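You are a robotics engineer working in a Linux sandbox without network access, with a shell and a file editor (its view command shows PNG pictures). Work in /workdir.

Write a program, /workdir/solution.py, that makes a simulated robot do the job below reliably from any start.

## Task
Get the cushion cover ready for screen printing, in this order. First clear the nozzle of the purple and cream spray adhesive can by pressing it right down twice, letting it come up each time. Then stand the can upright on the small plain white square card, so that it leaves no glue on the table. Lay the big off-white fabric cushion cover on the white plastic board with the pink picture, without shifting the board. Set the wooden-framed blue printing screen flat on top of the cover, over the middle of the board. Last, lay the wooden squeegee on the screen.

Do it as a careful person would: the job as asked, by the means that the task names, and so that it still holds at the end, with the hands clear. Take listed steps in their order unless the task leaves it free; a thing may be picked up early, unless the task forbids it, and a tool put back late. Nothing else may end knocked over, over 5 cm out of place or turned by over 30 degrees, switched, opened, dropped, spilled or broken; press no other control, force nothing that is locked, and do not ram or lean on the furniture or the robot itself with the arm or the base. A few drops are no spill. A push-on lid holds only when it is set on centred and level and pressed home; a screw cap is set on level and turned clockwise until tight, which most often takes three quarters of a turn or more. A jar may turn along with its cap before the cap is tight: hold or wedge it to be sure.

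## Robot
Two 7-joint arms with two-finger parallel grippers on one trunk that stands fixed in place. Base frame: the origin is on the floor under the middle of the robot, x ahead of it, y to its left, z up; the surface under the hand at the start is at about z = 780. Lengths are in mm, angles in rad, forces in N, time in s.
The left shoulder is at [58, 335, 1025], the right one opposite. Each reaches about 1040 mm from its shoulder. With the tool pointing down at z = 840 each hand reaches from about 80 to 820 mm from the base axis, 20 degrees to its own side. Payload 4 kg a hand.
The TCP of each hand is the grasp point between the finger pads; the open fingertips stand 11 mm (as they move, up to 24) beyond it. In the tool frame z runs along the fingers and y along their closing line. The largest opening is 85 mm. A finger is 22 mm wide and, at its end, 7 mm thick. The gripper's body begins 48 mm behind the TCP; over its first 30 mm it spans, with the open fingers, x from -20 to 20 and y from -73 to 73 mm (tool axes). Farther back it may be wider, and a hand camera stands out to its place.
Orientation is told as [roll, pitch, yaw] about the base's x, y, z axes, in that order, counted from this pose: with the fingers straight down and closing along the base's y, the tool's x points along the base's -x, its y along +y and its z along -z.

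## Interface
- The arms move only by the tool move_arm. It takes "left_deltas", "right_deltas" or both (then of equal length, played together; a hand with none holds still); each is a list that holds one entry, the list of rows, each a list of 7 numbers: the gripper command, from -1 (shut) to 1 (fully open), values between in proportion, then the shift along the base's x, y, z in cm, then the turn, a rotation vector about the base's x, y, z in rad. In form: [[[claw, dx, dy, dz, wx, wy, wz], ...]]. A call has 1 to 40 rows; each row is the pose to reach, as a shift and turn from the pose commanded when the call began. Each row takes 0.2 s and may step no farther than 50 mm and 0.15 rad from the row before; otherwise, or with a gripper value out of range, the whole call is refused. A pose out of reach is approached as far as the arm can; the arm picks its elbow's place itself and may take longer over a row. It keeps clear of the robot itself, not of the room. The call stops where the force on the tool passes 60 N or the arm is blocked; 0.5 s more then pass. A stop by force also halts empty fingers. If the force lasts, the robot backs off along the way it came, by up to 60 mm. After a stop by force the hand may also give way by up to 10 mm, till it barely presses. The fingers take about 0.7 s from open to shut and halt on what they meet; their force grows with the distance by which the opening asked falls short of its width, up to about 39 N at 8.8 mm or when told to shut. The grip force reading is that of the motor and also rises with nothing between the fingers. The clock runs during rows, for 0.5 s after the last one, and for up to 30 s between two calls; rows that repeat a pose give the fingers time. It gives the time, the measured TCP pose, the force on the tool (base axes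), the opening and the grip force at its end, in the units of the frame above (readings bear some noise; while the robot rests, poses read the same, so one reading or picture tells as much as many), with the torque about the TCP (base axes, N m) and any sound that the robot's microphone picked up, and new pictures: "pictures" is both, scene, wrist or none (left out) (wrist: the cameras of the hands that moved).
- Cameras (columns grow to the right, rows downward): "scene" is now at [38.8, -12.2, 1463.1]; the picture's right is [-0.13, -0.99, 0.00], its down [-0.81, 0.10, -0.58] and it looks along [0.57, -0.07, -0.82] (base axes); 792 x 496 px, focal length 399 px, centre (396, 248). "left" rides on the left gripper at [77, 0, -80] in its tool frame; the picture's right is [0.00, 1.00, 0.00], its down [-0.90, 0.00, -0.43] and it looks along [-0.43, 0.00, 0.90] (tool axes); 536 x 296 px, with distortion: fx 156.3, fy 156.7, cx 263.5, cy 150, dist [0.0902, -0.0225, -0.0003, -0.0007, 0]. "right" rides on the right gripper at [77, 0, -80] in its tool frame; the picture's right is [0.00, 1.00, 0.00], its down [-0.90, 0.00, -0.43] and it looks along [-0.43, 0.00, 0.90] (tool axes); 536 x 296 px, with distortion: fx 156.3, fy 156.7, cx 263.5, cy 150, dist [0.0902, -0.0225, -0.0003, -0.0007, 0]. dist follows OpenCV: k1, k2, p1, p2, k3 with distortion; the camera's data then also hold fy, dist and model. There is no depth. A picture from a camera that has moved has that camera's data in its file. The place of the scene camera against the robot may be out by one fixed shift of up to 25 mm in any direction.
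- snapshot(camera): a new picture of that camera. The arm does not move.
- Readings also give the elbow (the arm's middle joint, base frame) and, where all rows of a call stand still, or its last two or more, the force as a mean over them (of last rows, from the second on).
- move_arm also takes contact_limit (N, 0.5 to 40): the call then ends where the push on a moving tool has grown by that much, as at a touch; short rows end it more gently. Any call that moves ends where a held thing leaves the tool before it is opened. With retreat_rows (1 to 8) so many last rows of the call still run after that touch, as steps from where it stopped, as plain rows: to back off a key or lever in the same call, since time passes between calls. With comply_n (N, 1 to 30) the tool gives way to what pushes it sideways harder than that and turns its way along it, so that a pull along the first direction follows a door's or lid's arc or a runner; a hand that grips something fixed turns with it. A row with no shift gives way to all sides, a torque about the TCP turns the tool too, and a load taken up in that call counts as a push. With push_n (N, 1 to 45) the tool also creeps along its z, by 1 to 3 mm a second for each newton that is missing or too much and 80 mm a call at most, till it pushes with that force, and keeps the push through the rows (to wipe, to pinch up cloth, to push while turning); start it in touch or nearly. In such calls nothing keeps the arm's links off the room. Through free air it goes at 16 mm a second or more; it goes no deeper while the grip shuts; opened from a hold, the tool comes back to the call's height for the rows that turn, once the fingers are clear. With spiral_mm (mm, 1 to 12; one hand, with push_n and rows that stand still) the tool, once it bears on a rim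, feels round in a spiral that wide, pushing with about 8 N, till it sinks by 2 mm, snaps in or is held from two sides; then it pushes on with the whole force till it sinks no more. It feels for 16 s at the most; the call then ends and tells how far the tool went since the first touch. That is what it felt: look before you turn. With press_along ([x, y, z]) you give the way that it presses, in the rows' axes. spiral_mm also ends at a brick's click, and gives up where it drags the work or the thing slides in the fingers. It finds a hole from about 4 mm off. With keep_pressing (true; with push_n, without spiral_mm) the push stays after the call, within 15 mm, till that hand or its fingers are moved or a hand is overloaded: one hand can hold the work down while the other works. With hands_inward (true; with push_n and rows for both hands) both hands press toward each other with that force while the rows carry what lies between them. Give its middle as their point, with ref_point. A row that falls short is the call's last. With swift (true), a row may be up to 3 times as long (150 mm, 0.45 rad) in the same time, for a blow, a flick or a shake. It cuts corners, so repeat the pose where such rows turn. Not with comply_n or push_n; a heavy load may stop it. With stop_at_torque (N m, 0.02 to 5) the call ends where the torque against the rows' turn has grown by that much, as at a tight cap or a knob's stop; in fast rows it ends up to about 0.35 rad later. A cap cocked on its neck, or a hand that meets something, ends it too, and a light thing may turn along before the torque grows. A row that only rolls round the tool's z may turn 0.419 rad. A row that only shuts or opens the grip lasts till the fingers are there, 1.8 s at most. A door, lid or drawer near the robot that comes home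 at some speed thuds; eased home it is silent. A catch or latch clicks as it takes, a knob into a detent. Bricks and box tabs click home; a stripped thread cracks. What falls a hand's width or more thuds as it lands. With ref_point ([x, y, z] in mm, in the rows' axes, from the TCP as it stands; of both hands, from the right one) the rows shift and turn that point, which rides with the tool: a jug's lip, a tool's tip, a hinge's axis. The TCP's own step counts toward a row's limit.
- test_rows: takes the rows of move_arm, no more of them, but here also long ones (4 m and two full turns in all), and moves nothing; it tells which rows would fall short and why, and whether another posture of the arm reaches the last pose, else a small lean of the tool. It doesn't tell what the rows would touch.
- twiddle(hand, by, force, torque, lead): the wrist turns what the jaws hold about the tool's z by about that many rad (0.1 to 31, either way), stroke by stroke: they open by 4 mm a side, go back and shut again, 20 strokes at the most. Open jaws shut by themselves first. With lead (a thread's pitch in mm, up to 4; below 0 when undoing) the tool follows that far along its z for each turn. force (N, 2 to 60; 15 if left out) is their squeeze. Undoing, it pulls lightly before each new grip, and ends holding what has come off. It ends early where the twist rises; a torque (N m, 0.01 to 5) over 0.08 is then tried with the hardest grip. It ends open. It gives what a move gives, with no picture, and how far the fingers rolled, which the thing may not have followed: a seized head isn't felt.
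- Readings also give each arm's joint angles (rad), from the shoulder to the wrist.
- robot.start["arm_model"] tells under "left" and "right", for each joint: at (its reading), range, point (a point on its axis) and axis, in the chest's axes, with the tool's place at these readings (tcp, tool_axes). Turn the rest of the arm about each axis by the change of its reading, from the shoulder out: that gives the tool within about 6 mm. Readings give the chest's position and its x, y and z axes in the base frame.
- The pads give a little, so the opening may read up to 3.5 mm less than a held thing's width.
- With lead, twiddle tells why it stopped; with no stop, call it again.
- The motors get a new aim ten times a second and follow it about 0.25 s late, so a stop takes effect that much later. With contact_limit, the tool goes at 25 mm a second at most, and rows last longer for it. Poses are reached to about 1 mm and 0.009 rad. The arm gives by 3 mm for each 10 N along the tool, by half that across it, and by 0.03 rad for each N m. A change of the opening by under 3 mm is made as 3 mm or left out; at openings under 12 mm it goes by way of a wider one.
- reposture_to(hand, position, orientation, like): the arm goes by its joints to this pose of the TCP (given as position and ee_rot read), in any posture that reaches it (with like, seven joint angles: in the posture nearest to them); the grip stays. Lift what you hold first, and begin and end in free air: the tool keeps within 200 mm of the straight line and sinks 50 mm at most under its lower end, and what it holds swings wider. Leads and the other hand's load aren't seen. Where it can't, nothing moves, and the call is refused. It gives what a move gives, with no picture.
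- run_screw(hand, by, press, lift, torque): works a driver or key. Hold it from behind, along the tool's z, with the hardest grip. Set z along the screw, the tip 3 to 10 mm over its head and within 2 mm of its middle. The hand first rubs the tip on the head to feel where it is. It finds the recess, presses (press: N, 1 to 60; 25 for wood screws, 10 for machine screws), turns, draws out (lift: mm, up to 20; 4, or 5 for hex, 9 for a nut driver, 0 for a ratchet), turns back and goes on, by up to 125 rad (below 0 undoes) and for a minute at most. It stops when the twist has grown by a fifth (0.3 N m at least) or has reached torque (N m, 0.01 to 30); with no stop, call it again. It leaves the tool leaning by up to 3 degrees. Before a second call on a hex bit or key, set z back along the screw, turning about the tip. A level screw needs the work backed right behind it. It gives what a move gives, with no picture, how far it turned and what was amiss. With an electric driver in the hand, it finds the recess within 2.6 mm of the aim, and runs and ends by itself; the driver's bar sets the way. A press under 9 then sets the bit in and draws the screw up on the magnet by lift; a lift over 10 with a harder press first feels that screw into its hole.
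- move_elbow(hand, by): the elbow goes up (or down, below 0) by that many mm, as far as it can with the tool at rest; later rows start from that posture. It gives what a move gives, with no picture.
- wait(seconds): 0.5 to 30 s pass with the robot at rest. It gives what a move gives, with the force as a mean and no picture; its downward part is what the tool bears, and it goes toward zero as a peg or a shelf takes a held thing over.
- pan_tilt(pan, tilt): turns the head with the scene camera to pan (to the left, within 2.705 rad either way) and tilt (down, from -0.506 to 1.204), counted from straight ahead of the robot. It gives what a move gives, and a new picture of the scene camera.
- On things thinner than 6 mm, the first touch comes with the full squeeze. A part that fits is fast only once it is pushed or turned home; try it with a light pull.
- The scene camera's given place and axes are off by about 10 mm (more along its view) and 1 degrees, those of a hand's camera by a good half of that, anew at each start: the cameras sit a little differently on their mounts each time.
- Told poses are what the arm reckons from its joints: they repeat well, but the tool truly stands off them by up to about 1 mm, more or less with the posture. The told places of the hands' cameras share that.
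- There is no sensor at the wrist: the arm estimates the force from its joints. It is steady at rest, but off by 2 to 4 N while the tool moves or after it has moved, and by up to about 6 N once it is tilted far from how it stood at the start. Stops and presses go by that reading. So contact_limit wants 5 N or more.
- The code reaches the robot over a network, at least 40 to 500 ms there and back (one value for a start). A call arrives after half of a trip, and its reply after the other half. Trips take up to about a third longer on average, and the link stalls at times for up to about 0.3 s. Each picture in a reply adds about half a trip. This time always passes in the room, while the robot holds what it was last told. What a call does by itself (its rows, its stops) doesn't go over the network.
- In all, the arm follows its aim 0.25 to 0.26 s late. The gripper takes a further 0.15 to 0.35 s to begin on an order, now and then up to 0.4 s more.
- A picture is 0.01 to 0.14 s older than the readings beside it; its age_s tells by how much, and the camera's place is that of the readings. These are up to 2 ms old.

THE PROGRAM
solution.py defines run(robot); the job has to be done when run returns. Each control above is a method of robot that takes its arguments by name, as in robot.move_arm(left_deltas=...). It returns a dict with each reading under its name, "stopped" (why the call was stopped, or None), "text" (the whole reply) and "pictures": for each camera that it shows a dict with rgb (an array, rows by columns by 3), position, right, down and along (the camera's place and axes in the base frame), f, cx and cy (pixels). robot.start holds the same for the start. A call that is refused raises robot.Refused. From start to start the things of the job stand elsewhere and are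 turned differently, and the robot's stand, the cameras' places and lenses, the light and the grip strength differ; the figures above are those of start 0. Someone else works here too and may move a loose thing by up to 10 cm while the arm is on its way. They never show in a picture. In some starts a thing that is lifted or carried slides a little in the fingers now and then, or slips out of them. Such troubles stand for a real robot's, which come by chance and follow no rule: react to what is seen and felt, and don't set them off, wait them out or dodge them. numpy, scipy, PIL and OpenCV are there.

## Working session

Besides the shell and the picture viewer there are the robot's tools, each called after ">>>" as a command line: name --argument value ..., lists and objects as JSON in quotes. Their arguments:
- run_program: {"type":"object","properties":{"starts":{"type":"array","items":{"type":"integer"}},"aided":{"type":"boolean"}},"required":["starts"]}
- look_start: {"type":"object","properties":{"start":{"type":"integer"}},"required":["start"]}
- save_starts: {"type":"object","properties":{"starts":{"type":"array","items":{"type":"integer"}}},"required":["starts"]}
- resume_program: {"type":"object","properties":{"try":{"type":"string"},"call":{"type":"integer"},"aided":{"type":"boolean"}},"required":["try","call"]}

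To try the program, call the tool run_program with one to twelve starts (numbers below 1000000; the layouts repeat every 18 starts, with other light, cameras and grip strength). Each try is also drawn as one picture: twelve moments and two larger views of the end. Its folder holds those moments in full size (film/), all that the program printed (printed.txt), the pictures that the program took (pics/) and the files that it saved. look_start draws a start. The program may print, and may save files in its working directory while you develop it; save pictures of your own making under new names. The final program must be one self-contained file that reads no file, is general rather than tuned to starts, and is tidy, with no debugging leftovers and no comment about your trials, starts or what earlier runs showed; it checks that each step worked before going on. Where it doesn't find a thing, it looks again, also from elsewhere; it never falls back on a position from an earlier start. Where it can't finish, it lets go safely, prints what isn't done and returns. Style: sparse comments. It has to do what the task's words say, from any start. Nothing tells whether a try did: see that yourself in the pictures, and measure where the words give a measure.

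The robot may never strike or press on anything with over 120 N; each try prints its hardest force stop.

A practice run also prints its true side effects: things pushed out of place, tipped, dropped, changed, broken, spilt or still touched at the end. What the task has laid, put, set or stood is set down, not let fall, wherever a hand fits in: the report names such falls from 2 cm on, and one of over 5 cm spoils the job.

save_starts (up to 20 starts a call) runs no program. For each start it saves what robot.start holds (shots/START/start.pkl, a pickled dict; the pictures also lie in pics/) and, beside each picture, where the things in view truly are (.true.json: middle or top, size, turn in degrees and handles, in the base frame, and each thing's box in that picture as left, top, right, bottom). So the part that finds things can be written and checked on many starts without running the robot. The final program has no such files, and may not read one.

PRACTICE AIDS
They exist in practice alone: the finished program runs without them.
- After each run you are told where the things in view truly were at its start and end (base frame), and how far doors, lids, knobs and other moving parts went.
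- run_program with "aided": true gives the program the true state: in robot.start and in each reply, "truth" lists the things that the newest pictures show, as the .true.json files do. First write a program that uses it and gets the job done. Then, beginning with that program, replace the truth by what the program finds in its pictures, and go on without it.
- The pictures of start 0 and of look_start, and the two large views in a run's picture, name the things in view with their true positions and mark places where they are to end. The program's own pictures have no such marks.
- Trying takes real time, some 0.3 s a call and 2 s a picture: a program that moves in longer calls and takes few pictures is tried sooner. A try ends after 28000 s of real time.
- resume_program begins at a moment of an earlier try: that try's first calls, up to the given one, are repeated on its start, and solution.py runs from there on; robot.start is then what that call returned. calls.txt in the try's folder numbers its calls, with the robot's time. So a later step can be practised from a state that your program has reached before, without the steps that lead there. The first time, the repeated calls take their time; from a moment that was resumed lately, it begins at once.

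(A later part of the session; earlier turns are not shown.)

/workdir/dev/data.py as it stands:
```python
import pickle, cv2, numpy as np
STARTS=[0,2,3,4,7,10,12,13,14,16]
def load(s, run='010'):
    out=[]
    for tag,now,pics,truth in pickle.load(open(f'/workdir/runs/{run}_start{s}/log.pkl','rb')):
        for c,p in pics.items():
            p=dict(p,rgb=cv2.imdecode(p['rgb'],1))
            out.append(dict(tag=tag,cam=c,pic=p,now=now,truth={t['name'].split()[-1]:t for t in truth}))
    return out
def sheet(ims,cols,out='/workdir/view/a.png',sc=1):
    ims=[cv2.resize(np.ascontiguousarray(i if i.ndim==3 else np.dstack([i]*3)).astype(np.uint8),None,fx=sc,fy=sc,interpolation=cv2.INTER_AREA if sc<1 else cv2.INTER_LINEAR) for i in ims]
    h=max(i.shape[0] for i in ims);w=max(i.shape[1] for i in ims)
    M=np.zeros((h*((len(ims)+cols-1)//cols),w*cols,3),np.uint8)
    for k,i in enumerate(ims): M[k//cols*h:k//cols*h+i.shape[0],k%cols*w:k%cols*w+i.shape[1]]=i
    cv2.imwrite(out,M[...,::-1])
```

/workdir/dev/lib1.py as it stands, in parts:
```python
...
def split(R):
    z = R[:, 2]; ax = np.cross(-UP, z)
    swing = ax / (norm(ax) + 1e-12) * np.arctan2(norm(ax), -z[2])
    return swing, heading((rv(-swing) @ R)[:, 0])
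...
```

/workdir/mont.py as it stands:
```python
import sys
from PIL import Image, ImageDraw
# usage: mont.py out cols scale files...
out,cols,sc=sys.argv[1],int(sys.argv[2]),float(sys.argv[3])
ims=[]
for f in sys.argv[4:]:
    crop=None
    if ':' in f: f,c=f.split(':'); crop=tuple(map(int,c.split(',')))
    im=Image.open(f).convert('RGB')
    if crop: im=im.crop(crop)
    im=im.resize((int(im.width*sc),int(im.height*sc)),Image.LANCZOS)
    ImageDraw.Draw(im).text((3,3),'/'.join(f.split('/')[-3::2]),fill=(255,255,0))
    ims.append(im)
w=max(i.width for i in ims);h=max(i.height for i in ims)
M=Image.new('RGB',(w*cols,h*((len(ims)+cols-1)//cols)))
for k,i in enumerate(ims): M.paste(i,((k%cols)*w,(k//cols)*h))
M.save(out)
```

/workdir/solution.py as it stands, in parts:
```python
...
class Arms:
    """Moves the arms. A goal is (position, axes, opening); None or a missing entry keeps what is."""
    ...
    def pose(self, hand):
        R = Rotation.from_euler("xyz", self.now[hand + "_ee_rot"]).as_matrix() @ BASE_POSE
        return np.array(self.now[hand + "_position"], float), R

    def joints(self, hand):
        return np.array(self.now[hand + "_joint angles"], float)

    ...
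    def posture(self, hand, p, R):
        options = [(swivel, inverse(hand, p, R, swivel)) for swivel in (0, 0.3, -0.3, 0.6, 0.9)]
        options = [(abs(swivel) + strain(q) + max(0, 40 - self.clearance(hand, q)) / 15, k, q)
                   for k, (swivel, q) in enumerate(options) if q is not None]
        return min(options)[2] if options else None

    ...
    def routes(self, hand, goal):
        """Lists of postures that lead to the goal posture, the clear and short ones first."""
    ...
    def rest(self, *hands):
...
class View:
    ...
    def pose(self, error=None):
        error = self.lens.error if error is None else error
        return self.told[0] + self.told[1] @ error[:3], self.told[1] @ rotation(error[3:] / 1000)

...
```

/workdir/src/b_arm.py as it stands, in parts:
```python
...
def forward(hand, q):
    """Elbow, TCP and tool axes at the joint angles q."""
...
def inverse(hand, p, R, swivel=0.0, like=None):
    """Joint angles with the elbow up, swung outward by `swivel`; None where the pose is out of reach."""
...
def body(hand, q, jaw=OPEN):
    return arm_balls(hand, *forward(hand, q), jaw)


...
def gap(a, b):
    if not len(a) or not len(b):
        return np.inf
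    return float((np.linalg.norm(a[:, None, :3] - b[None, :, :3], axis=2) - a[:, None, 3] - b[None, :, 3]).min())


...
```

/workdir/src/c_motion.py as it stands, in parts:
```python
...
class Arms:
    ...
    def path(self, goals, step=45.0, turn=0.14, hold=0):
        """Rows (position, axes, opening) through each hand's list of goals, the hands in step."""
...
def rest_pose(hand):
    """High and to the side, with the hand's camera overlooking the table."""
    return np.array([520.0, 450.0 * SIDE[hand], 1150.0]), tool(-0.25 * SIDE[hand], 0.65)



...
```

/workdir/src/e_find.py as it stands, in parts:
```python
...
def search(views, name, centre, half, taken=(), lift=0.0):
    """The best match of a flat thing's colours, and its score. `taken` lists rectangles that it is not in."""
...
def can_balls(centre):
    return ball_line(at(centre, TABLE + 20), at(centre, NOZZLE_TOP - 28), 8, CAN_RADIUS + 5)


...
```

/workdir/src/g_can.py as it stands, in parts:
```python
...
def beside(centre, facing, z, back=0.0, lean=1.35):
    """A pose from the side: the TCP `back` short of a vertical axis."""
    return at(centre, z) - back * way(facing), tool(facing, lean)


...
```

```bash
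cd /workdir && ls runs/011_start16 runs/011_start16/film; cat runs/011_start16/calls.txt | sed -n 30,75p | cut -c1-220; ls runs/011_start16/pics | head -80
```

```text
runs/011_start16:
calls.txt
film
film.png
pics
printed.txt
solution.py
trace.txt

runs/011_start16/film:
00_0s.png
01_22s.png
02_48s.png
03_59s.png
04_70s.png
05_91s.png
06_111s.png
07_134s.png
08_166s.png
09_190s.png
10_221s.png
11_260s.png
30 57.1 s snapshot
31 58.4 s move_arm
32 58.6 s snapshot
33 58.8 s snapshot
34 59.0 s snapshot
35 62.6 s move_arm
36 62.7 s snapshot
37 63.0 s snapshot
38 63.2 s snapshot
39 64.9 s move_arm
40 65.0 s snapshot
41 65.2 s snapshot
42 65.4 s snapshot
43 67.2 s move_arm
44 67.3 s snapshot
45 67.5 s snapshot
46 67.8 s snapshot
47 69.5 s move_arm
48 69.6 s snapshot
49 69.9 s snapshot
50 70.1 s snapshot
51 71.8 s move_arm
52 72.0 s snapshot
53 72.2 s snapshot
54 72.4 s snapshot
55 75.0 s move_arm
56 76.6 s move_arm
57 78.2 s move_arm
58 78.3 s snapshot
59 78.6 s snapshot
60 78.8 s snapshot
61 91.1 s reposture_to
62 94.7 s reposture_to
63 94.9 s snapshot
64 95.1 s snapshot
65 95.3 s snapshot
66 95.8 s test_rows
67 97.5 s move_arm
68 99.7 s move_arm
69 101.6 s move_arm
70 101.7 s snapshot
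71 103.6 s move_arm
72 103.7 s snapshot
73 105.1 s move_arm
74 105.2 s snapshot
75 107.6 s move_arm
000_left.json
000_left.png
000_right.json
000_right.png
000_scene.json
000_scene.png
001_scene.json
001_scene.png
005_left.json
005_left.png
006_right.json
006_right.png
010_scene.json
010_scene.png
011_left.json
011_left.png
012_right.json
012_right.png
015_scene.json
015_scene.png
016_left.json
016_left.png
017_right.json
017_right.png
019_scene.json
019_scene.png
020_left.json
020_left.png
021_right.json
021_right.png
029_scene.json
029_scene.png
030_left.json
030_left.png
031_right.json
031_right.png
034_left.json
034_left.png
037_scene.json
037_scene.png
038_left.json
038_left.png
039_right.json
039_right.png
041_scene.json
041_scene.png
042_left.json
042_left.png
043_right.json
043_right.png
045_scene.json
045_scene.png
046_left.json
046_left.png
047_right.json
047_right.png
049_scene.json
049_scene.png
050_left.json
050_left.png
051_right.json
051_right.png
053_scene.json
053_scene.png
054_left.json
054_left.png
055_right.json
055_right.png
057_scene.json
057_scene.png
058_left.json
058_left.png
059_right.json
059_right.png
064_scene.json
064_scene.png
065_left.json
065_left.png
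066_right.json
066_right.png
```

```bash
cd /workdir && cat dev/env.py; cat > /tmp/t1.py <<'E'
import sys; sys.path.insert(0,'/workdir/dev')
from env import *
np.set_printoptions(precision=2,suppress=True)
p,R=beside(np.array([328.,132,0]),-1.84,950,110)
print(p)
for sw in (-0.3,0,0.3):
    q=inverse('left',p,R,sw); print(sw,q, None if q is None else forward('left',q)[0])
q0=inverse('left',p,R); q1=inverse('left',*rest_pose('left')); print(q1)
ob=can_balls(np.array([329.,133,0]))
for s in np.linspace(0,1,15):
    q=q0+s*(q1-q0); print('%.2f'%s, forward('left',q)[1], gap(body('left',q),ob))
E
python /tmp/t1.py; python mont.py /tmp/m.png 2 1 runs/011_start16/pics/057_scene.png runs/011_start16/pics/064_scene.png runs/011_start16/pics/058_left.png runs/011_start16/film/05_91s.png
```

```text
import sys,glob,time
sys.path.insert(0,'/workdir/dev')
from data import *
for f in sorted(glob.glob('/workdir/src/[a-j]_*.py')): exec(compile(open(f).read(),f,'exec'))
np.set_printoptions(precision=1, suppress=True, linewidth=200)
class Fake:
    def __init__(s,now): s.start=now
def robot_balls(now):
    A=Arms(Fake(now)); return np.vstack([A.balls(h) for h in HANDS]+[column(h) for h in HANDS])
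def views_of(D,L,tags):
    return [View(L[d['cam']],d['pic'],robot_balls(d['now'])) for d in D if d['tag'] in tags]
def lenses(): return {c:Lens(c) for c in ('scene','left','right')}
import pickle
def setup(s):
    D=load(s); L=lenses(); E=pickle.load(open('/workdir/dev/cal.pkl','rb'))[s][0]
    for k in L: L[k].error=E[k]
    return D,L
def true_of(D,tag):
    T={}
    for d in D:
        if d['tag']==tag: T.update(d['truth'])
    return T
[357.26 238.04 950.  ]
-0.3 None None
0 [-0.48  0.83 -0.    1.94 -0.8   1.61  2.87] [ 334.52  475.34 1309.9 ]
0.3 [-0.75  0.87 -0.4   1.94 -0.67  1.43  2.66] [ 294.64  551.23 1296.94]
[-0.53  0.03  0.    1.7  -0.54  0.99  0.98]
0.00 [357.26 238.04 950.  ] 63.8341948416635
0.07 [366.7  248.29 947.27] 71.80121636721323
0.14 [377.53 259.97 946.21] 80.32154472151925
0.21 [389.58 272.95 947.16] 90.23029754433406
0.29 [402.63 287.13 950.43] 101.76670605194403
0.36 [416.42 302.34 956.29] 115.12985747178962
0.43 [430.68 318.41 964.99] 130.46863740294327
0.50 [445.07 335.13 976.71] 146.65918379218846
0.57 [459.27 352.29 991.63] 164.61022033741668
0.64 [ 472.93  369.64 1009.83] 184.62662215222562
0.71 [ 485.66  386.92 1031.38] 206.6804709622847
0.79 [ 497.11  403.88 1056.26] 228.85294485250682
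0.86 [ 506.89  420.23 1084.42] 252.53558575077903
0.93 [ 514.64  435.7  1115.73] 253.90021290554768
1.00 [ 520.  450. 1150.] 255.22301102214624
```

View /tmp/m.png

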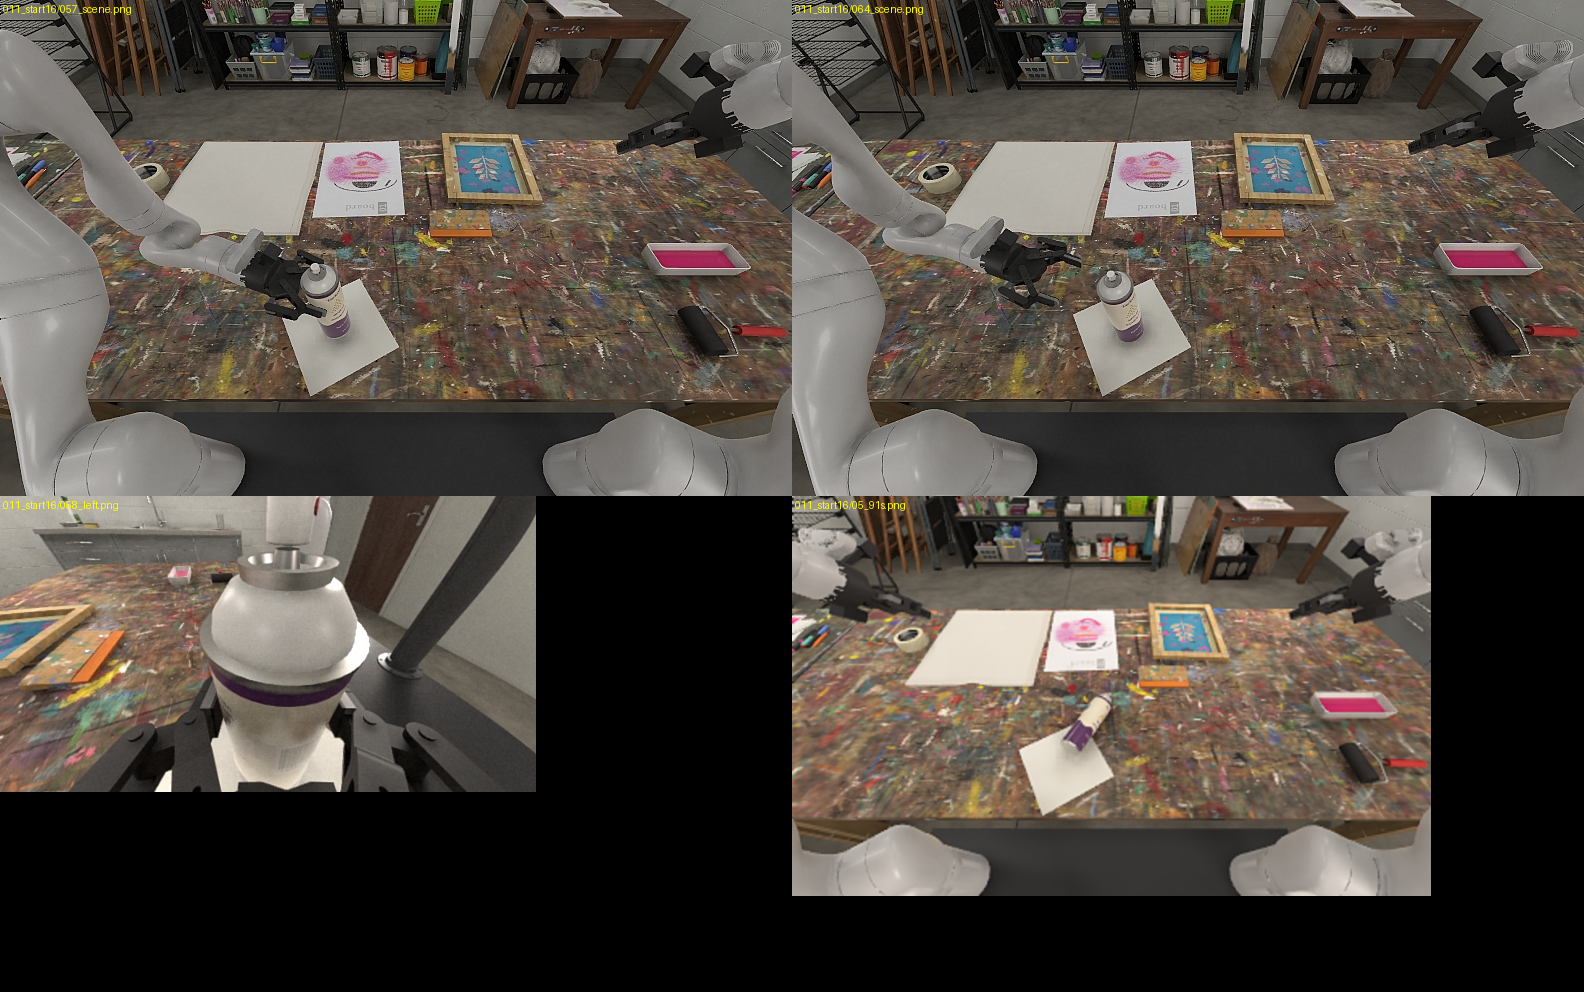

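```bash
cd /workdir && python - <<'E'
import pickle
d=pickle.load(open('shots/0/start.pkl','rb'))
for h in ('left','right'):
    for j in d['arm_model'][h]['joints'] if 'joints' in d['arm_model'][h] else d['arm_model'][h]: print(h,j)
E
cp solution.py /tmp/sol_dbg_011.py
cat src/[a-j]_*.py > solution.py; cat >> solution.py <<'E'

def run(robot):
    np.set_printoptions(precision=2, suppress=True)
    arms = Arms(robot)
    arms.now = robot.wait(seconds=0.5)
    print(arms.joints("left"), arms.pose("left")[0])
    arms.obstacles = can_balls(np.array([329., 133, 0]))
    goal = arms.posture("left", *rest_pose("left"))
    print(goal)
    print(arms.routes("left", goal)[0])
    arms.rest("left")
    print(arms.now["text"][:900])
E
```

```text
left at
left range
left point
left axis
left slides
left tcp
left tool_axes
right at
right range
right point
right axis
right slides
right tcp
right tool_axes
```

>>> resume_program --try "011_start16" --call 60

```text
start 16: the program ran to its end; ended at 91 s after 2 calls; force stops 0; side effects: none; picture: runs/012_start16/film.png
truly, at the start (base frame, mm): spray nozzle middle [561.0, -107.0, 1009.0], slid to -0.0 (shut 0.0, open 3.0); spray adhesive can middle [561.0, -107.0, 888.0], turned -6.0 degrees; test card middle [328.0, 132.0, 781.0], turned 30.0 degrees; calico cushion cover middle [867.0, 514.0, 781.0], its own corners [[624.0, 753.0, 782.0], [623.0, 283.0, 781.0], [1110.0, 283.0, 782.0], [1111.0, 750.0, 782.0]], 100% lying open; plastic board middle [905.0, 121.0, 781.0], turned 93.0 degrees; printing screen middle [947.0, -326.0, 791.0], turned 88.0 degrees; squeegee middle [660.0, -194.0, 791.0], turned -90.0 degrees; rubber drum of the hand roller middle [320.0, -700.0, 801.0], turned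 to -0.2 degrees (shut -36000.0, open 36000.0); hand roller middle [321.0, -795.0, 797.0], turned -90.0 degrees
truly, at the end (base frame, mm): spray nozzle middle [329.0, 132.0, 1010.0], slid to -0.0 (shut 0.0, open 3.0); spray adhesive can middle [329.0, 132.0, 890.0], turned -36.0 degrees; test card middle [328.0, 132.0, 781.0], turned 30.0 degrees; calico cushion cover middle [867.0, 514.0, 781.0], its own corners [[624.0, 753.0, 782.0], [623.0, 283.0, 781.0], [1110.0, 283.0, 782.0], [1111.0, 750.0, 782.0]], 100% lying open; plastic board middle [905.0, 121.0, 781.0], turned 93.0 degrees; printing screen middle [947.0, -326.0, 791.0], turned 88.0 degrees; squeegee middle [660.0, -194.0, 791.0], turned -90.0 degrees
truly, parts that move: spray nozzle slides from 0 (shut) to 3 (open) mm: -0 at the start, -0 to -0 on the way, -0 at the end; rubber drum of the hand roller turns from -36000 (shut) to 36000 (open) degrees: -0.2 at the start, -0.2 to -0.2 on the way, -0.2 at the end
[-0.39  0.83  0.14  1.93  2.32 -1.69 -0.21] [357.3 238.9 950.2]
[-0.53  0.03  0.    1.7  -0.54  0.99  0.98]
[array([-0.53,  0.03,  0.  ,  1.7 , -0.54,  0.99,  0.98])]
time_s: 90.9
left_position: [520.1, 450.0, 1150.1]
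left_ee_rot: [0.0, 0.646, 2.89]
left_contact_force: [0.0, -2.6, 0.6]
left_wrist_torque: [0.22, 0.33, 0.16]
left_width: 84.9
left_finger_force: 0.0
left_joint angles: [-0.579, 0.035, -0.04, 1.689, -0.532, 0.998, 0.988]
left_elbow: [69.0, 343.1, 1445.3]
right_position: [519.7, -450.1, 1150.5]
right_ee_rot: [-0.003, 0.649, -2.892]
right_contact_force: [0.4, -0.4, 0.1]
right_wrist_torque: [0.0, 0.05, 0.14]
right_width: 85.2
right_finger_force: 0.1
right_joint angles: [-0.482, 0.033, 0.066, 1.693, -0.545, 1.004, 0.998]
right_elbow: [70.1, -340.8, 1445.0]
chest position: [-0.1, 0.0, 1024.8]
chest axes: [[1.0, 0.0, 0.0], [0.0, 1.0, 0.0], [0.0, 0.0, 1.0]]
head pan, tilt: [-0.002, 0.901]
```

```bash
cd /workdir && cat > /tmp/t1.py <<'E'
import sys; sys.path.insert(0,'/workdir/dev')
from env import *
np.set_printoptions(precision=2,suppress=True)
q0=np.array([-0.39,0.83,0.14,1.93,2.32,-1.69,-0.21]); q1=inverse('left',*rest_pose('left')); print(q1)
ob=can_balls(np.array([329.,133,0]))
for s in np.linspace(0,1,21):
    q=q0+s*(q1-q0); print('%.2f'%s, forward('left',q)[1], gap(body('left',q),ob))
import pickle
d=pickle.load(open('shots/0/start.pkl','rb'))
print(d['arm_model']['left']['range'])
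E
python /tmp/t1.py; cat runs/012_start16/calls.txt | tail -4;  cat runs/011_start16/printed.txt; ls runs/012_start16/film
```

```text
[-0.53  0.03  0.    1.7  -0.54  0.99  0.98]
0.00 [356.46 241.06 951.6 ] 65.30085543315612
0.05 [417.21 243.01 935.16] 69.13937916299832
0.10 [480.58 256.87 928.45] 111.15290756786183
0.15 [542.24 282.23 931.48] 171.64876358183955
0.20 [598.21 317.82 943.36] 217.39527931851438
0.25 [645.17 361.64 962.38] 237.65994963966045
0.30 [680.7  411.1  986.27] 238.99478716188662
0.35 [ 703.52  463.24 1012.44] 240.31684990590492
0.40 [ 713.46  514.97 1038.3 ] 241.6233786572477
0.45 [ 711.45  563.2  1061.54] 242.91170929646006
0.50 [ 699.34  605.15 1080.39] 244.1792758330816
0.55 [ 679.64  638.4  1093.82] 245.4236130834749
0.60 [ 655.23  661.14 1101.65] 246.64235901834303
0.65 [ 628.99  672.14 1104.52] 247.8332568048553
0.70 [ 603.51  670.86 1103.9 ] 248.99415656721726
0.75 [ 580.79  657.44 1101.81] 250.12301688830826
0.80 [ 562.04  632.59 1100.66] 251.21790607370502
0.85 [ 547.57  597.58 1102.92] 252.2770031980525
0.90 [ 536.78  554.1  1110.84] 253.29859895233807
0.95 [ 528.27  504.17 1126.19] 254.28109630921966
1.00 [ 520.  450. 1150.] 255.22301102214624
[[-3.05433, 3.05433], [-2.19911, 2.19911], [-3.05433, 3.05433], [0.03491, 2.53073], [-3.05433, 3.05433], [-2.04204, 2.04204], [-3.05433, 3.05433]]
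59 78.6 s snapshot
60 78.8 s snapshot
61 80.0 s wait
62 90.9 s reposture_to
00_0s.png
01_13s.png
02_20s.png
03_37s.png
04_44s.png
05_51s.png
06_63s.png
07_68s.png
08_75s.png
09_80s.png
10_91s.png
11_91s.png
```

View /workdir/runs/012_start16/film.png

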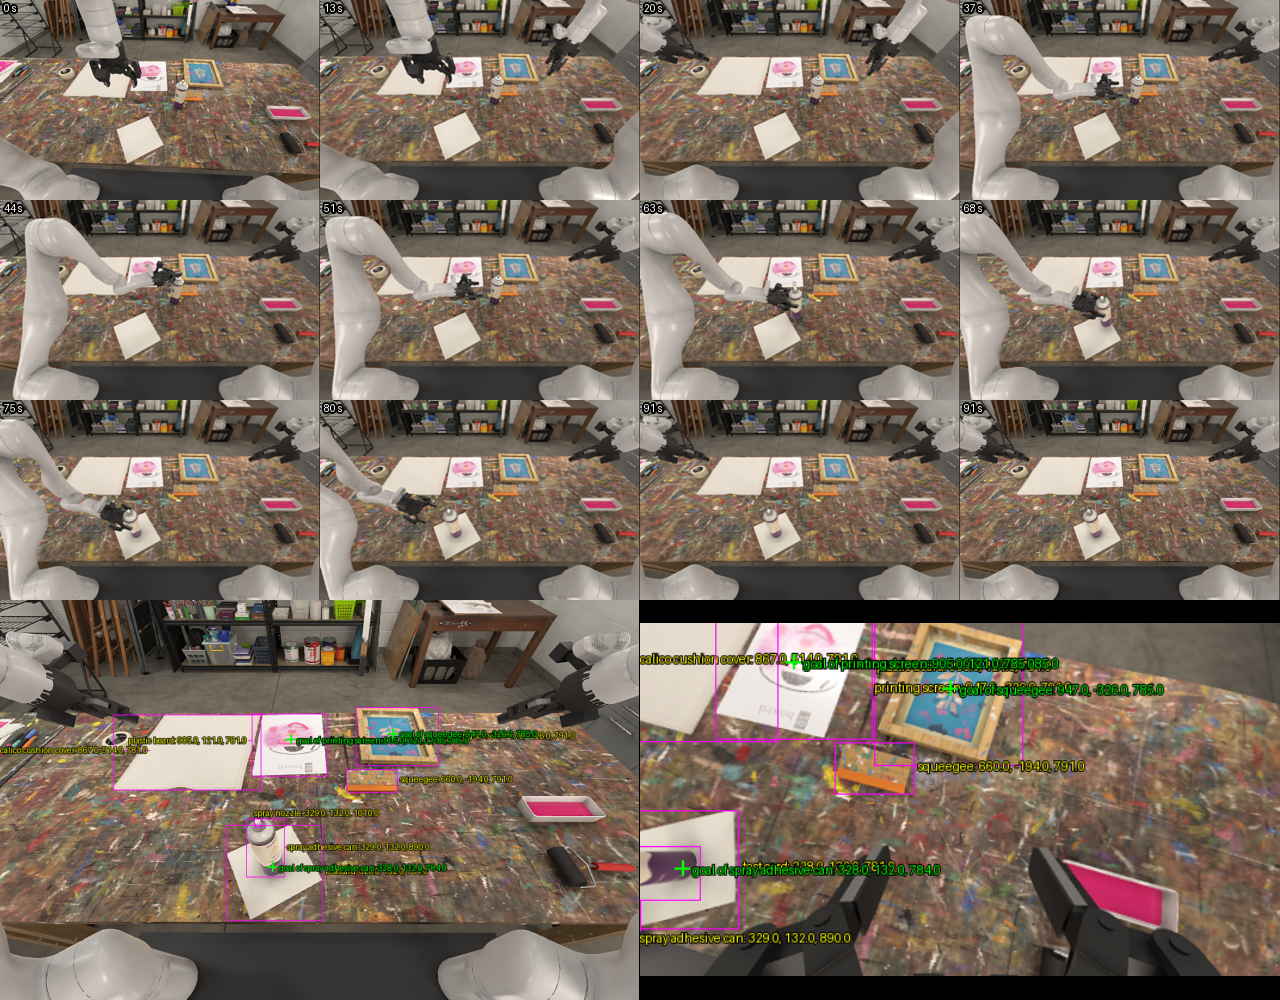

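```bash
cd /workdir && grep -n -v -E "^[0-9]+ (search|spot card|spot can)" runs/011_start2/trace.txt | sed -n 1,200p | cut -c1-230
```

```text
1:7   swing l[ 520.  330. 1100.] F[-1. -1. -1.] w85.1 el1424 dq0.01 
2:11   swing r[ 520. -330. 1100.] F[ 1. -0.  1.] w85.1 el1424 dq0.01 
3:15   swing l[ 520.  450. 1150.] F[ 1. -1. -2.] w85.1 el1445 dq0.05 
4:18   swing r[ 520. -450. 1150.] F[-0. -0. -0.] w85.1 el1445 dq0.11 
5:18 calibrate  -> 1219 4s
9:18 spot board -> (345,60,4) 
11:18 spot cover -> (432,-369,-0) 
15:18 spot screen -> (398,499,99) 
17:18 spot squeegee -> (639,343,90) 
18:18 plan_press  -> (left -0.47) 
19:34   swing l[633.  43. 940.] F[ 2. -1. -3.] w85.1 el1320 dq0.02 
22:40   play 10 l[ 727.   -4. 1045.] F[ 3. -1. -2.] w0.0 el1325 err 1   g17
25:45   play 12 l[ 727.   -4. 1026.] F[ 0. -1.  3.] w0.0 el1308 err 29 STOP stopped in row 12 (left hand): the force on the tool changed by as muc click g11
26:47   play 3 l[ 726.   -2. 1040.] F[ 2. -2. -2.] w0.0 el1325 err 4   g16
27:50   play 12 l[ 727.   -3. 1026.] F[ 0. -3.  1.] w0.0 el1313 err 28 STOP stopped in row 11 (left hand): the force on the tool changed by as muc click g11
28:52   play 3 l[ 726.   -2. 1041.] F[ 4. -2. -3.] w0.0 el1326 err 4   g17
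29:54   play 8 l[634.  43. 941.] F[ 3. -2. -3.] w85.1 el1319 err 1   g0
30:54 plan_stand  -> (right 0.45 (0.00 0.00 0.00) 0.16) 
31:62   swing l[ 520.  451. 1150.] F[ 0. -2. -2.] w85.1 el1445 dq0.08 
32:70   swing r[632. -54. 940.] F[ 0.  1. -1.] w85.1 el1321 dq0.02 
35:74   play 6 r[732.  -8. 920.] F[ 0.  0. -0.] w85.1 el1282 err 1   g0
36:77   play 3 r[732.  -7. 920.] F[-0.  1. -0.] w65.0 el1282 err 1   g20
37:79   play 3 r[732.  -7. 947.] F[ 0.  1. -3.] w65.0 el1303 err 1   g20
40:83   play 5 r[768. -51. 948.] F[-0.  1. -5.] w65.0 el1297 err 0   g20
44:87   play 4 r[792. -81. 948.] F[-2.  1. -5.] w65.0 el1294 err 1   g21
48:91   play 4 r[ 818. -113.  948.] F[-1.  1. -3.] w65.0 el1288 err 1   g21
52:96   play 4 r[ 843. -143.  948.] F[-1.  0. -5.] w65.0 el1281 err 1   g21
55:100   play 4 r[ 868. -175.  948.] F[-1.  0. -2.] w65.0 el1273 err 1   g20
58:104   play 3 r[ 887. -198.  948.] F[-2.  2. -2.] w65.0 el1266 err 0   g21
61:108   play 7 r[ 887. -198.  925.] F[-1. -2.  4.] w65.0 el1250 err 8   g21
62:109   play 1 r[ 887. -198.  925.] F[-1. -2.  4.] w65.0 el1250 err 8   g21
63:109 lower right 917.00 -> False 
64:113   play 3 r[ 887. -198.  925.] F[ 0. -1. -2.] w85.1 el1250 err 8   g0
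65:114   play 5 r[ 777. -215.  951.] F[ 1.  3. -2.] w85.1 el1310 err 1   g0
70:114 plan_move  -> ((left (0 -135) 0.00 0.00) (371,600,99)) 
71:124   swing r[ 520. -450. 1150.] F[0. 0. 0.] w85.1 el1445 dq0.02 
72:132   swing l[531. 521. 920.] F[ 1.  1. -1.] w85.1 el1377 dq0.01 
74:132 spot screen -> (400,499,99) 
75:132 reachable  -> True 
76:137   play 5 l[533. 520. 840.] F[-2. -1. -1.] w54.0 el1349 err 0   g0
77:139   play 7 l[533. 520. 805.] F[-2. -3. -0.] w54.0 el1334 err 1   g0
78:139 lower left 805.13 -> True 
79:142   play 3 l[533. 520. 806.] F[-2. -3.  0.] w28.1 el1335 err 1   g20
80:144   play 6 l[534. 521. 843.] F[ 0. -2. -4.] w28.1 el1350 err 1   g20
81:144 droop  -> 0.03 
82:148   play 7 l[504. 622. 844.] F[-1. -1. -6.] w28.1 el1340 err 1   g21
83:148 droop  -> 0.03 
84:151   play 8 l[504. 622. 806.] F[-0. -2.  0.] w28.1 el1321 err 1   g20
85:151 lower left 805.13 -> True 
86:154   play 3 l[504. 622. 806.] F[-1. -2.  0.] w54.0 el1320 err 1   g0
87:156   play 5 l[504. 621. 920.] F[ 1. -0. -0.] w53.6 el1365 err 1   g0
89:156 spot screen -> (370,601,99) 
90:156 plan_move  -> ((left (0 10) 3.14 0.00) (716,364,136)) 
91:168   swing l[629. 344. 922.] F[-2. -0. -1.] w53.6 el1342 dq0.01 
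93:168 spot squeegee -> (639,345,90) 
94:168 reachable  -> True 
95:173   play 5 l[628. 344. 842.] F[-2. -2.  0.] w85.1 el1318 err 0   g0
96:176   play 8 l[629. 345. 808.] F[ 0. -1. -1.] w85.1 el1304 err 0   g0
97:176 lower left 807.11 -> True 
98:178   play 3 l[628. 344. 808.] F[-1. -1. -0.] w68.8 el1304 err 1   g21
99:181   play 6 l[629. 344. 845.] F[-2. -0. -4.] w68.8 el1319 err 1   g21
100:183   play 7 l[672. 351. 845.] F[-1. -1. -2.] w68.8 el1287 err 0   g20
101:185   play 6 l[710. 357. 845.] F[-1. -0. -3.] w68.8 el1256 err 0   g20
102:188   play 8 l[710. 357. 808.] F[ 0. -0.  1.] w68.8 el1242 err 1   g21
103:188 lower left 807.11 -> True 
104:190   play 3 l[710. 357. 807.] F[ 0. -0.  0.] w85.1 el1239 err 1   g0
105:192   play 5 l[710. 357. 922.] F[-2. -3. -1.] w85.1 el1274 err 1   g0
107:192 spot squeegee -> (717,365,136) 
108:198   swing l[ 520.  450. 1151.] F[ 2. -2. -1.] w85.1 el1445 dq0.13 
110:198 spot cover -> (432,-368,-0) 
111:198 plan_drag  -> ({l:((left [ 644. -165.    0.] [1. 1. 0.] 69.00 -0.77 0.36) [0. 0. 0.]) r:((right [ 220. -165.    0.] [-1.  1.  0.] 69.00 0.79 -0.36) [0. 0. 0.])} ) 6s
112:210   swing l[ 664. -137.  913.] F[ 1. -1. -0.] w85.1 el1263 dq0.00 
113:215   swing r[ 199. -137.  914.] F[ 1. -1. -0.] w85.1 el1426 dq0.05 
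115:215 spot cover -> (432,-370,0) 
117:215 spot board -> (345,60,5) 
118:220   play 4 l[ 664. -136.  830.] F[ 1.  1. -1.] w69.2 el1237 r[ 200. -138.  829.] F[-1. -2.  2.] w69.2 el1396 err 1 1   g0
119:221   play 3 l[ 664. -136.  804.] F[-1. -0. -0.] w69.2 el1225 r[ 200. -137.  805.] F[ 0. -1.  2.] w69.2 el1383 err 1 1   g0
120:224   play 11 l[ 640. -159.  808.] F[ 2. -0.  3.] w2.7 el1235 r[ 226. -159.  808.] F[-2.  1.  5.] w0.8 el1384 err 3 2   g21
121:224 pinch_up  -> True 
122:226   play 3 l[ 636. -160.  846.] F[-0. -0. -2.] w2.7 el1249 r[ 226. -160.  849.] F[-0. -2. -1.] w0.8 el1406 err 6 2   g21
123:228   play 5 l[605. -48. 846.] F[-1. -2. -1.] w2.7 el1304 r[195. -50. 852.] F[-0. -2. -0.] w0.8 el1394 err 6 1   g20
124:230   play 5 l[575.  63. 846.] F[-0. -1. -2.] w2.7 el1339 r[165.  60. 851.] F[ 1. -1. -0.] w0.0 el1374 err 5 1 STOP stopped in row 5 (right hand): the held thing left the tool; the comma  g17
125:230 draw_cover  -> 0.26 
126:232   play 4 l[575.  63. 814.] F[-1. -2.  1.] w2.7 el1325 r[165.  60. 818.] F[-0. -1. -0.] w0.0 el1358 err 1 1   g17
127:235   play 8 l[600.  88. 886.] F[-1. -0. -1.] w30.0 el1346 r[140.  84. 890.] F[-0. -1. -2.] w30.0 el1385 err 0 1   g0
128:238   play 7 l[ 631. -130.  896.] F[ 0. -0. -2.] w30.0 el1281 r[ 218. -132.  896.] F[-1. -2. -2.] w30.0 el1419 err 1 0   g0
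129:242   swing l[ 520.  450. 1150.] F[ 2.  0. -2.] w30.0 el1445 dq0.09 
130:244   play 3 l[ 520.  450. 1150.] F[ 2.  0. -2.] w85.1 el1445 err 0   g0
131:249   swing r[ 520. -451. 1150.] F[-1.  2. -0.] w30.0 el1445 dq0.20 
132:251   play 3 r[ 520. -450. 1150.] F[-1.  2. -1.] w85.1 el1445 err 1   g0
134:251 spot cover -> (381,-156,4) 
136:251 spot cover -> (381,-156,4) 
137:251 plan_drag  -> ({l:((left [575.  52.   0.] [1. 1. 0.] 69.00 -0.73 0.00) [0. 0. 0.]) r:((right [174.  40.   0.] [-1.  1.  0.] 69.00 0.82 -0.18) [0. 0. 0.])} ) 6s
138:265   swing l[598.  78. 911.] F[-2. -1.  1.] w85.1 el1323 dq0.03 
139:270   swing r[150.  65. 913.] F[ 0. -2.  1.] w85.1 el1397 dq0.05 
141:270 spot cover -> (379,-156,91) 
142:276   swing l[ 520.  450. 1150.] F[ 1.  0. -3.] w85.1 el1445 dq0.09 
143:282   swing r[ 520. -450. 1150.] F[0. 0. 2.] w85.1 el1445 dq0.21 
145:282 spot cover -> (381,-156,4) 
146:282 plan_drag  -> ({l:((left [575.  52.   0.] [1. 1. 0.] 69.00 -0.73 0.00) [0. 0. 0.]) r:((right [174.  39.   0.] [-1.  1.  0.] 69.00 0.82 -0.18) [0. 0. 0.])} ) 6s
147:294   swing l[598.  78. 911.] F[-0.  1. -1.] w85.1 el1323 dq0.01 
148:299   swing r[150.  65. 913.] F[ 1. -2. -0.] w85.1 el1397 dq0.04 
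150:299 spot cover -> (379,-156,91) 
151:305   swing l[ 520.  450. 1150.] F[ 0.  1. -1.] w85.1 el1445 dq0.11 
152:311   swing r[ 520. -450. 1150.] F[2. 1. 2.] w85.1 el1445 dq0.23 
154:311 spot cover -> (381,-156,4) 
155:311 plan_drag  -> ({l:((left [575.  52.   0.] [1. 1. 0.] 69.00 -0.73 0.00) [0. 0. 0.]) r:((right [174.  39.   0.] [-1.  1.  0.] 69.00 0.83 -0.18) [0. 0. 0.])} ) 6s
156:323   swing l[598.  77. 912.] F[-0. -1. -1.] w85.1 el1323 dq0.02 
157:328   swing r[150.  65. 913.] F[ 1. -2. -1.] w85.1 el1397 dq0.02 
159:328 spot cover -> (379,-156,90) 
160:334   swing l[ 520.  451. 1150.] F[ 2. -2. -2.] w85.1 el1445 dq0.12 
161:340   swing r[ 520. -450. 1150.] F[-0.  1.  1.] w85.1 el1445 dq0.16 
163:340 spot cover -> (381,-156,4) 
164:340 plan_drag  -> ({l:((left [575.  52.   0.] [1. 1. 0.] 69.00 -0.73 0.00) [0. 0. 0.]) r:((right [174.  39.   0.] [-1.  1.  0.] 69.00 0.82 -0.18) [0. 0. 0.])} ) 6s
165:352   swing l[598.  77. 911.] F[2. 0. 1.] w85.1 el1323 dq0.02 
166:358   swing r[150.  64. 913.] F[ 0. -1.  0.] w85.1 el1397 dq0.03 
168:358 spot cover -> (379,-156,91) 
169:363   swing l[ 520.  451. 1150.] F[ 2. -3. -2.] w85.1 el1445 dq0.11 
170:369   swing r[ 519. -450. 1150.] F[-0. -1.  1.] w85.1 el1445 dq0.21 
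172:369 spot cover -> (381,-156,4) 
173:369 plan_drag  -> ({l:((left [575.  52.   0.] [1. 1. 0.] 69.00 -0.73 0.00) [0. 0. 0.]) r:((right [174.  39.   0.] [-1.  1.  0.] 69.00 0.82 -0.18) [0. 0. 0.])} ) 8s
174:382   swing l[598.  77. 912.] F[-1. -0. -0.] w85.1 el1323 dq0.01 
175:388   swing r[150.  65. 913.] F[-0. -0.  0.] w85.1 el1397 dq0.03 
177:388 spot cover -> (379,-156,91) 
178:394   swing l[ 520.  450. 1150.] F[ 0. -2. -0.] w85.1 el1445 dq0.11 
179:400   swing r[ 520. -450. 1150.] F[-1.  1.  0.] w85.1 el1445 dq0.21 
```

```bash
cd /workdir && cat > dev/sum.py <<'E'
"""Summaries of traces: python dev/sum.py 011"""
import sys,glob,re
for run in sys.argv[1:]:
  for d in sorted(glob.glob(f'/workdir/runs/{run}_start*'), key=lambda d:int(d.split('start')[1])):
    try: L=open(d+'/trace.txt').read().splitlines()
    except FileNotFoundError: continue
    s=int(d.split('start')[1])
    out=[]; droops=[]; plans={}
    grip=max([int(m.group(1)) for l in L for m in [re.search(r' g(\d+)$',l)] if m] or [0])
    for i,l in enumerate(L):
        t=l.split()[0] if l.split() else ''
        m=re.search(r'(plan_\w+)',l)
        if m: plans[m.group(1)[5:]]=plans.get(m.group(1)[5:],0)+1
        if 'droop' in l: droops.append(float(l.split()[-1]) if l.split()[-1][-1]!='s' else 0)
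        if 'pinch_up' in l: out.append(t+' pinch '+' '.join(re.findall(r'w[\d.]+',L[i-1]))+' '+l.split()[-1])
        elif 'draw_cover' in l: out.append('drawn '+l.split('->')[1].strip()+' '+' '.join(re.findall(r'w[\d.]+',L[i-1])))
        elif 'STOP' in l and 'click' not in l and not (i+1<len(L) and 'lower' in L[i+1] and 'True' in L[i+1]): out.append(l[:60]+'..'+l[l.index('STOP'):][:80])
        elif ('False' in l or 'None' in l or 'RAISED' in l or 'thud' in l or 'NOTE' in l): out.append(l[:110])
    els=[int(x) for l in L for x in re.findall(r'el(\d+)',l)]
    print(f'== {s} (L{s%18}) T{L[-1].split()[0]} g{grip} droop{max(droops or [0]):.2f} el{min(els)}',' '.join(f'{k}{v}' for k,v in plans.items()),'|',open(d+'/printed.txt').read().strip()[:200])
    print('   '+' ; '.join(out))
E
python dev/sum.py 011
```

```text
== 0 (L0) T299 g39 droop0.02 el1186 press1 stand1 move4 drag1 | 
   76 spot card -> None  ; 80 spot card -> None  ; 83 spot card -> None  ; 195 pinch w3.2 w2.0 True ; drawn 1.00 w2.4 w2.0
== 2 (L2) T400 g21 droop0.03 el1225 press1 stand1 move2 drag6 | Stopped: the cover does not lie on the board. Not done: lay the cover on the board; set the screen on the cover; lay the squeegee on the screen.
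   83 spot card -> None  ; 87 spot card -> None  ; 91 spot card -> None  ; 109 lower right 917.00 -> False  ; 224 pinch w2.7 w0.8 True ; 230   play 5 l[575.  63. 846.] F[-0. -1. -2.] w2.7 el1339 r[..STOP stopped in row 5 (right hand): the held thing left the tool; the comma  g17 ; drawn 0.26 w2.7 w0.0
== 3 (L3) T260 g26 droop0.07 el1196 press1 stand1 move4 drag1 | 
   55 spot card -> None  ; 57 spot card -> None  ; 60 spot card -> None  ; 63 spot card -> None  ; 159 pinch w2.7 w1.3 True ; drawn 1.00 w2.7 w0.8
== 4 (L4) T268 g34 droop0.08 el1199 press1 stand1 move4 drag1 | 
   59 spot card -> None  ; 62 spot card -> None  ; 64 spot card -> None  ; 102   play 7 l[528. 727. 843.] F[ 0. -3. -0.] w0.0 el1288 er..STOP stopped in row 7 (left hand): the held thing left the tool; the comman  g24 ; 168 pinch w2.4 w2.7 True ; drawn 1.00 w2.4 w2.4
== 5 (L5) T293 g27 droop0.02 el1175 press1 stand1 move4 drag1 | 
   68 spot card -> None  ; 71 spot card -> None  ; 74 spot card -> None  ; 77 spot card -> None  ; 80 spot card -> None  ; 170 pinch w3.5 w3.2 True ; drawn 1.00 w3.5 w3.2 ; 216   play 6 l[524. 514. 843.] F[0. 1. 1.] w0.0 el1356 err 1..STOP stopped in row 6 (left hand): the held thing left the tool; the comman  g21
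== 10 (L10) T267 g34 droop0.02 el1215 press1 stand1 move4 drag1 | 
   167 pinch w2.4 w3.2 True ; drawn 1.00 w2.4 w3.2
== 13 (L13) T303 g32 droop0.03 el1166 press1 stand2 move4 drag1 | 
   71   play 7 r[802. 120. 950.] F[3. 2. 0.] w64.4 el1248 err 3..STOP stopped in row 4 (right hand): the force on the tool changed by as muc  g30 ; 71 lower right 917.00 -> False  ; 88 spot card -> None  ; 91 spot card -> None  ; 94 spot card -> None  ; 195 spot board -> None  ; 202 pinch w2.9 w3.5 True ; drawn 1.00 w2.3 w3.2
== 14 (L14) T330 g36 droop0.10 el1188 press1 stand1 move5 drag1 | 
   192 pinch w3.2 w2.9 True ; drawn 1.00 w2.5 w2.5 ; 243   play 8 l[475. 555. 813.] F[-1. -0. -1.] w27.9 el1357 e..STOP stopped in row 8 (left hand): the force on the tool changed by as much  g36 ; 245   play 2 l[476. 555. 813.] F[-0. -0. -2.] w27.9 el1357 e..STOP stopped in row 2 (left hand): the force on the tool changed by as much  g36 ; 245 lower left 805.13 -> False 
== 16 (L16) T260 g30 droop0.01 el1069 press1 stand1 move4 drag1 | 
   156 spot board -> None  ; 163 pinch w4.0 w3.1 True ; drawn 1.00 w4.0 w2.5
```

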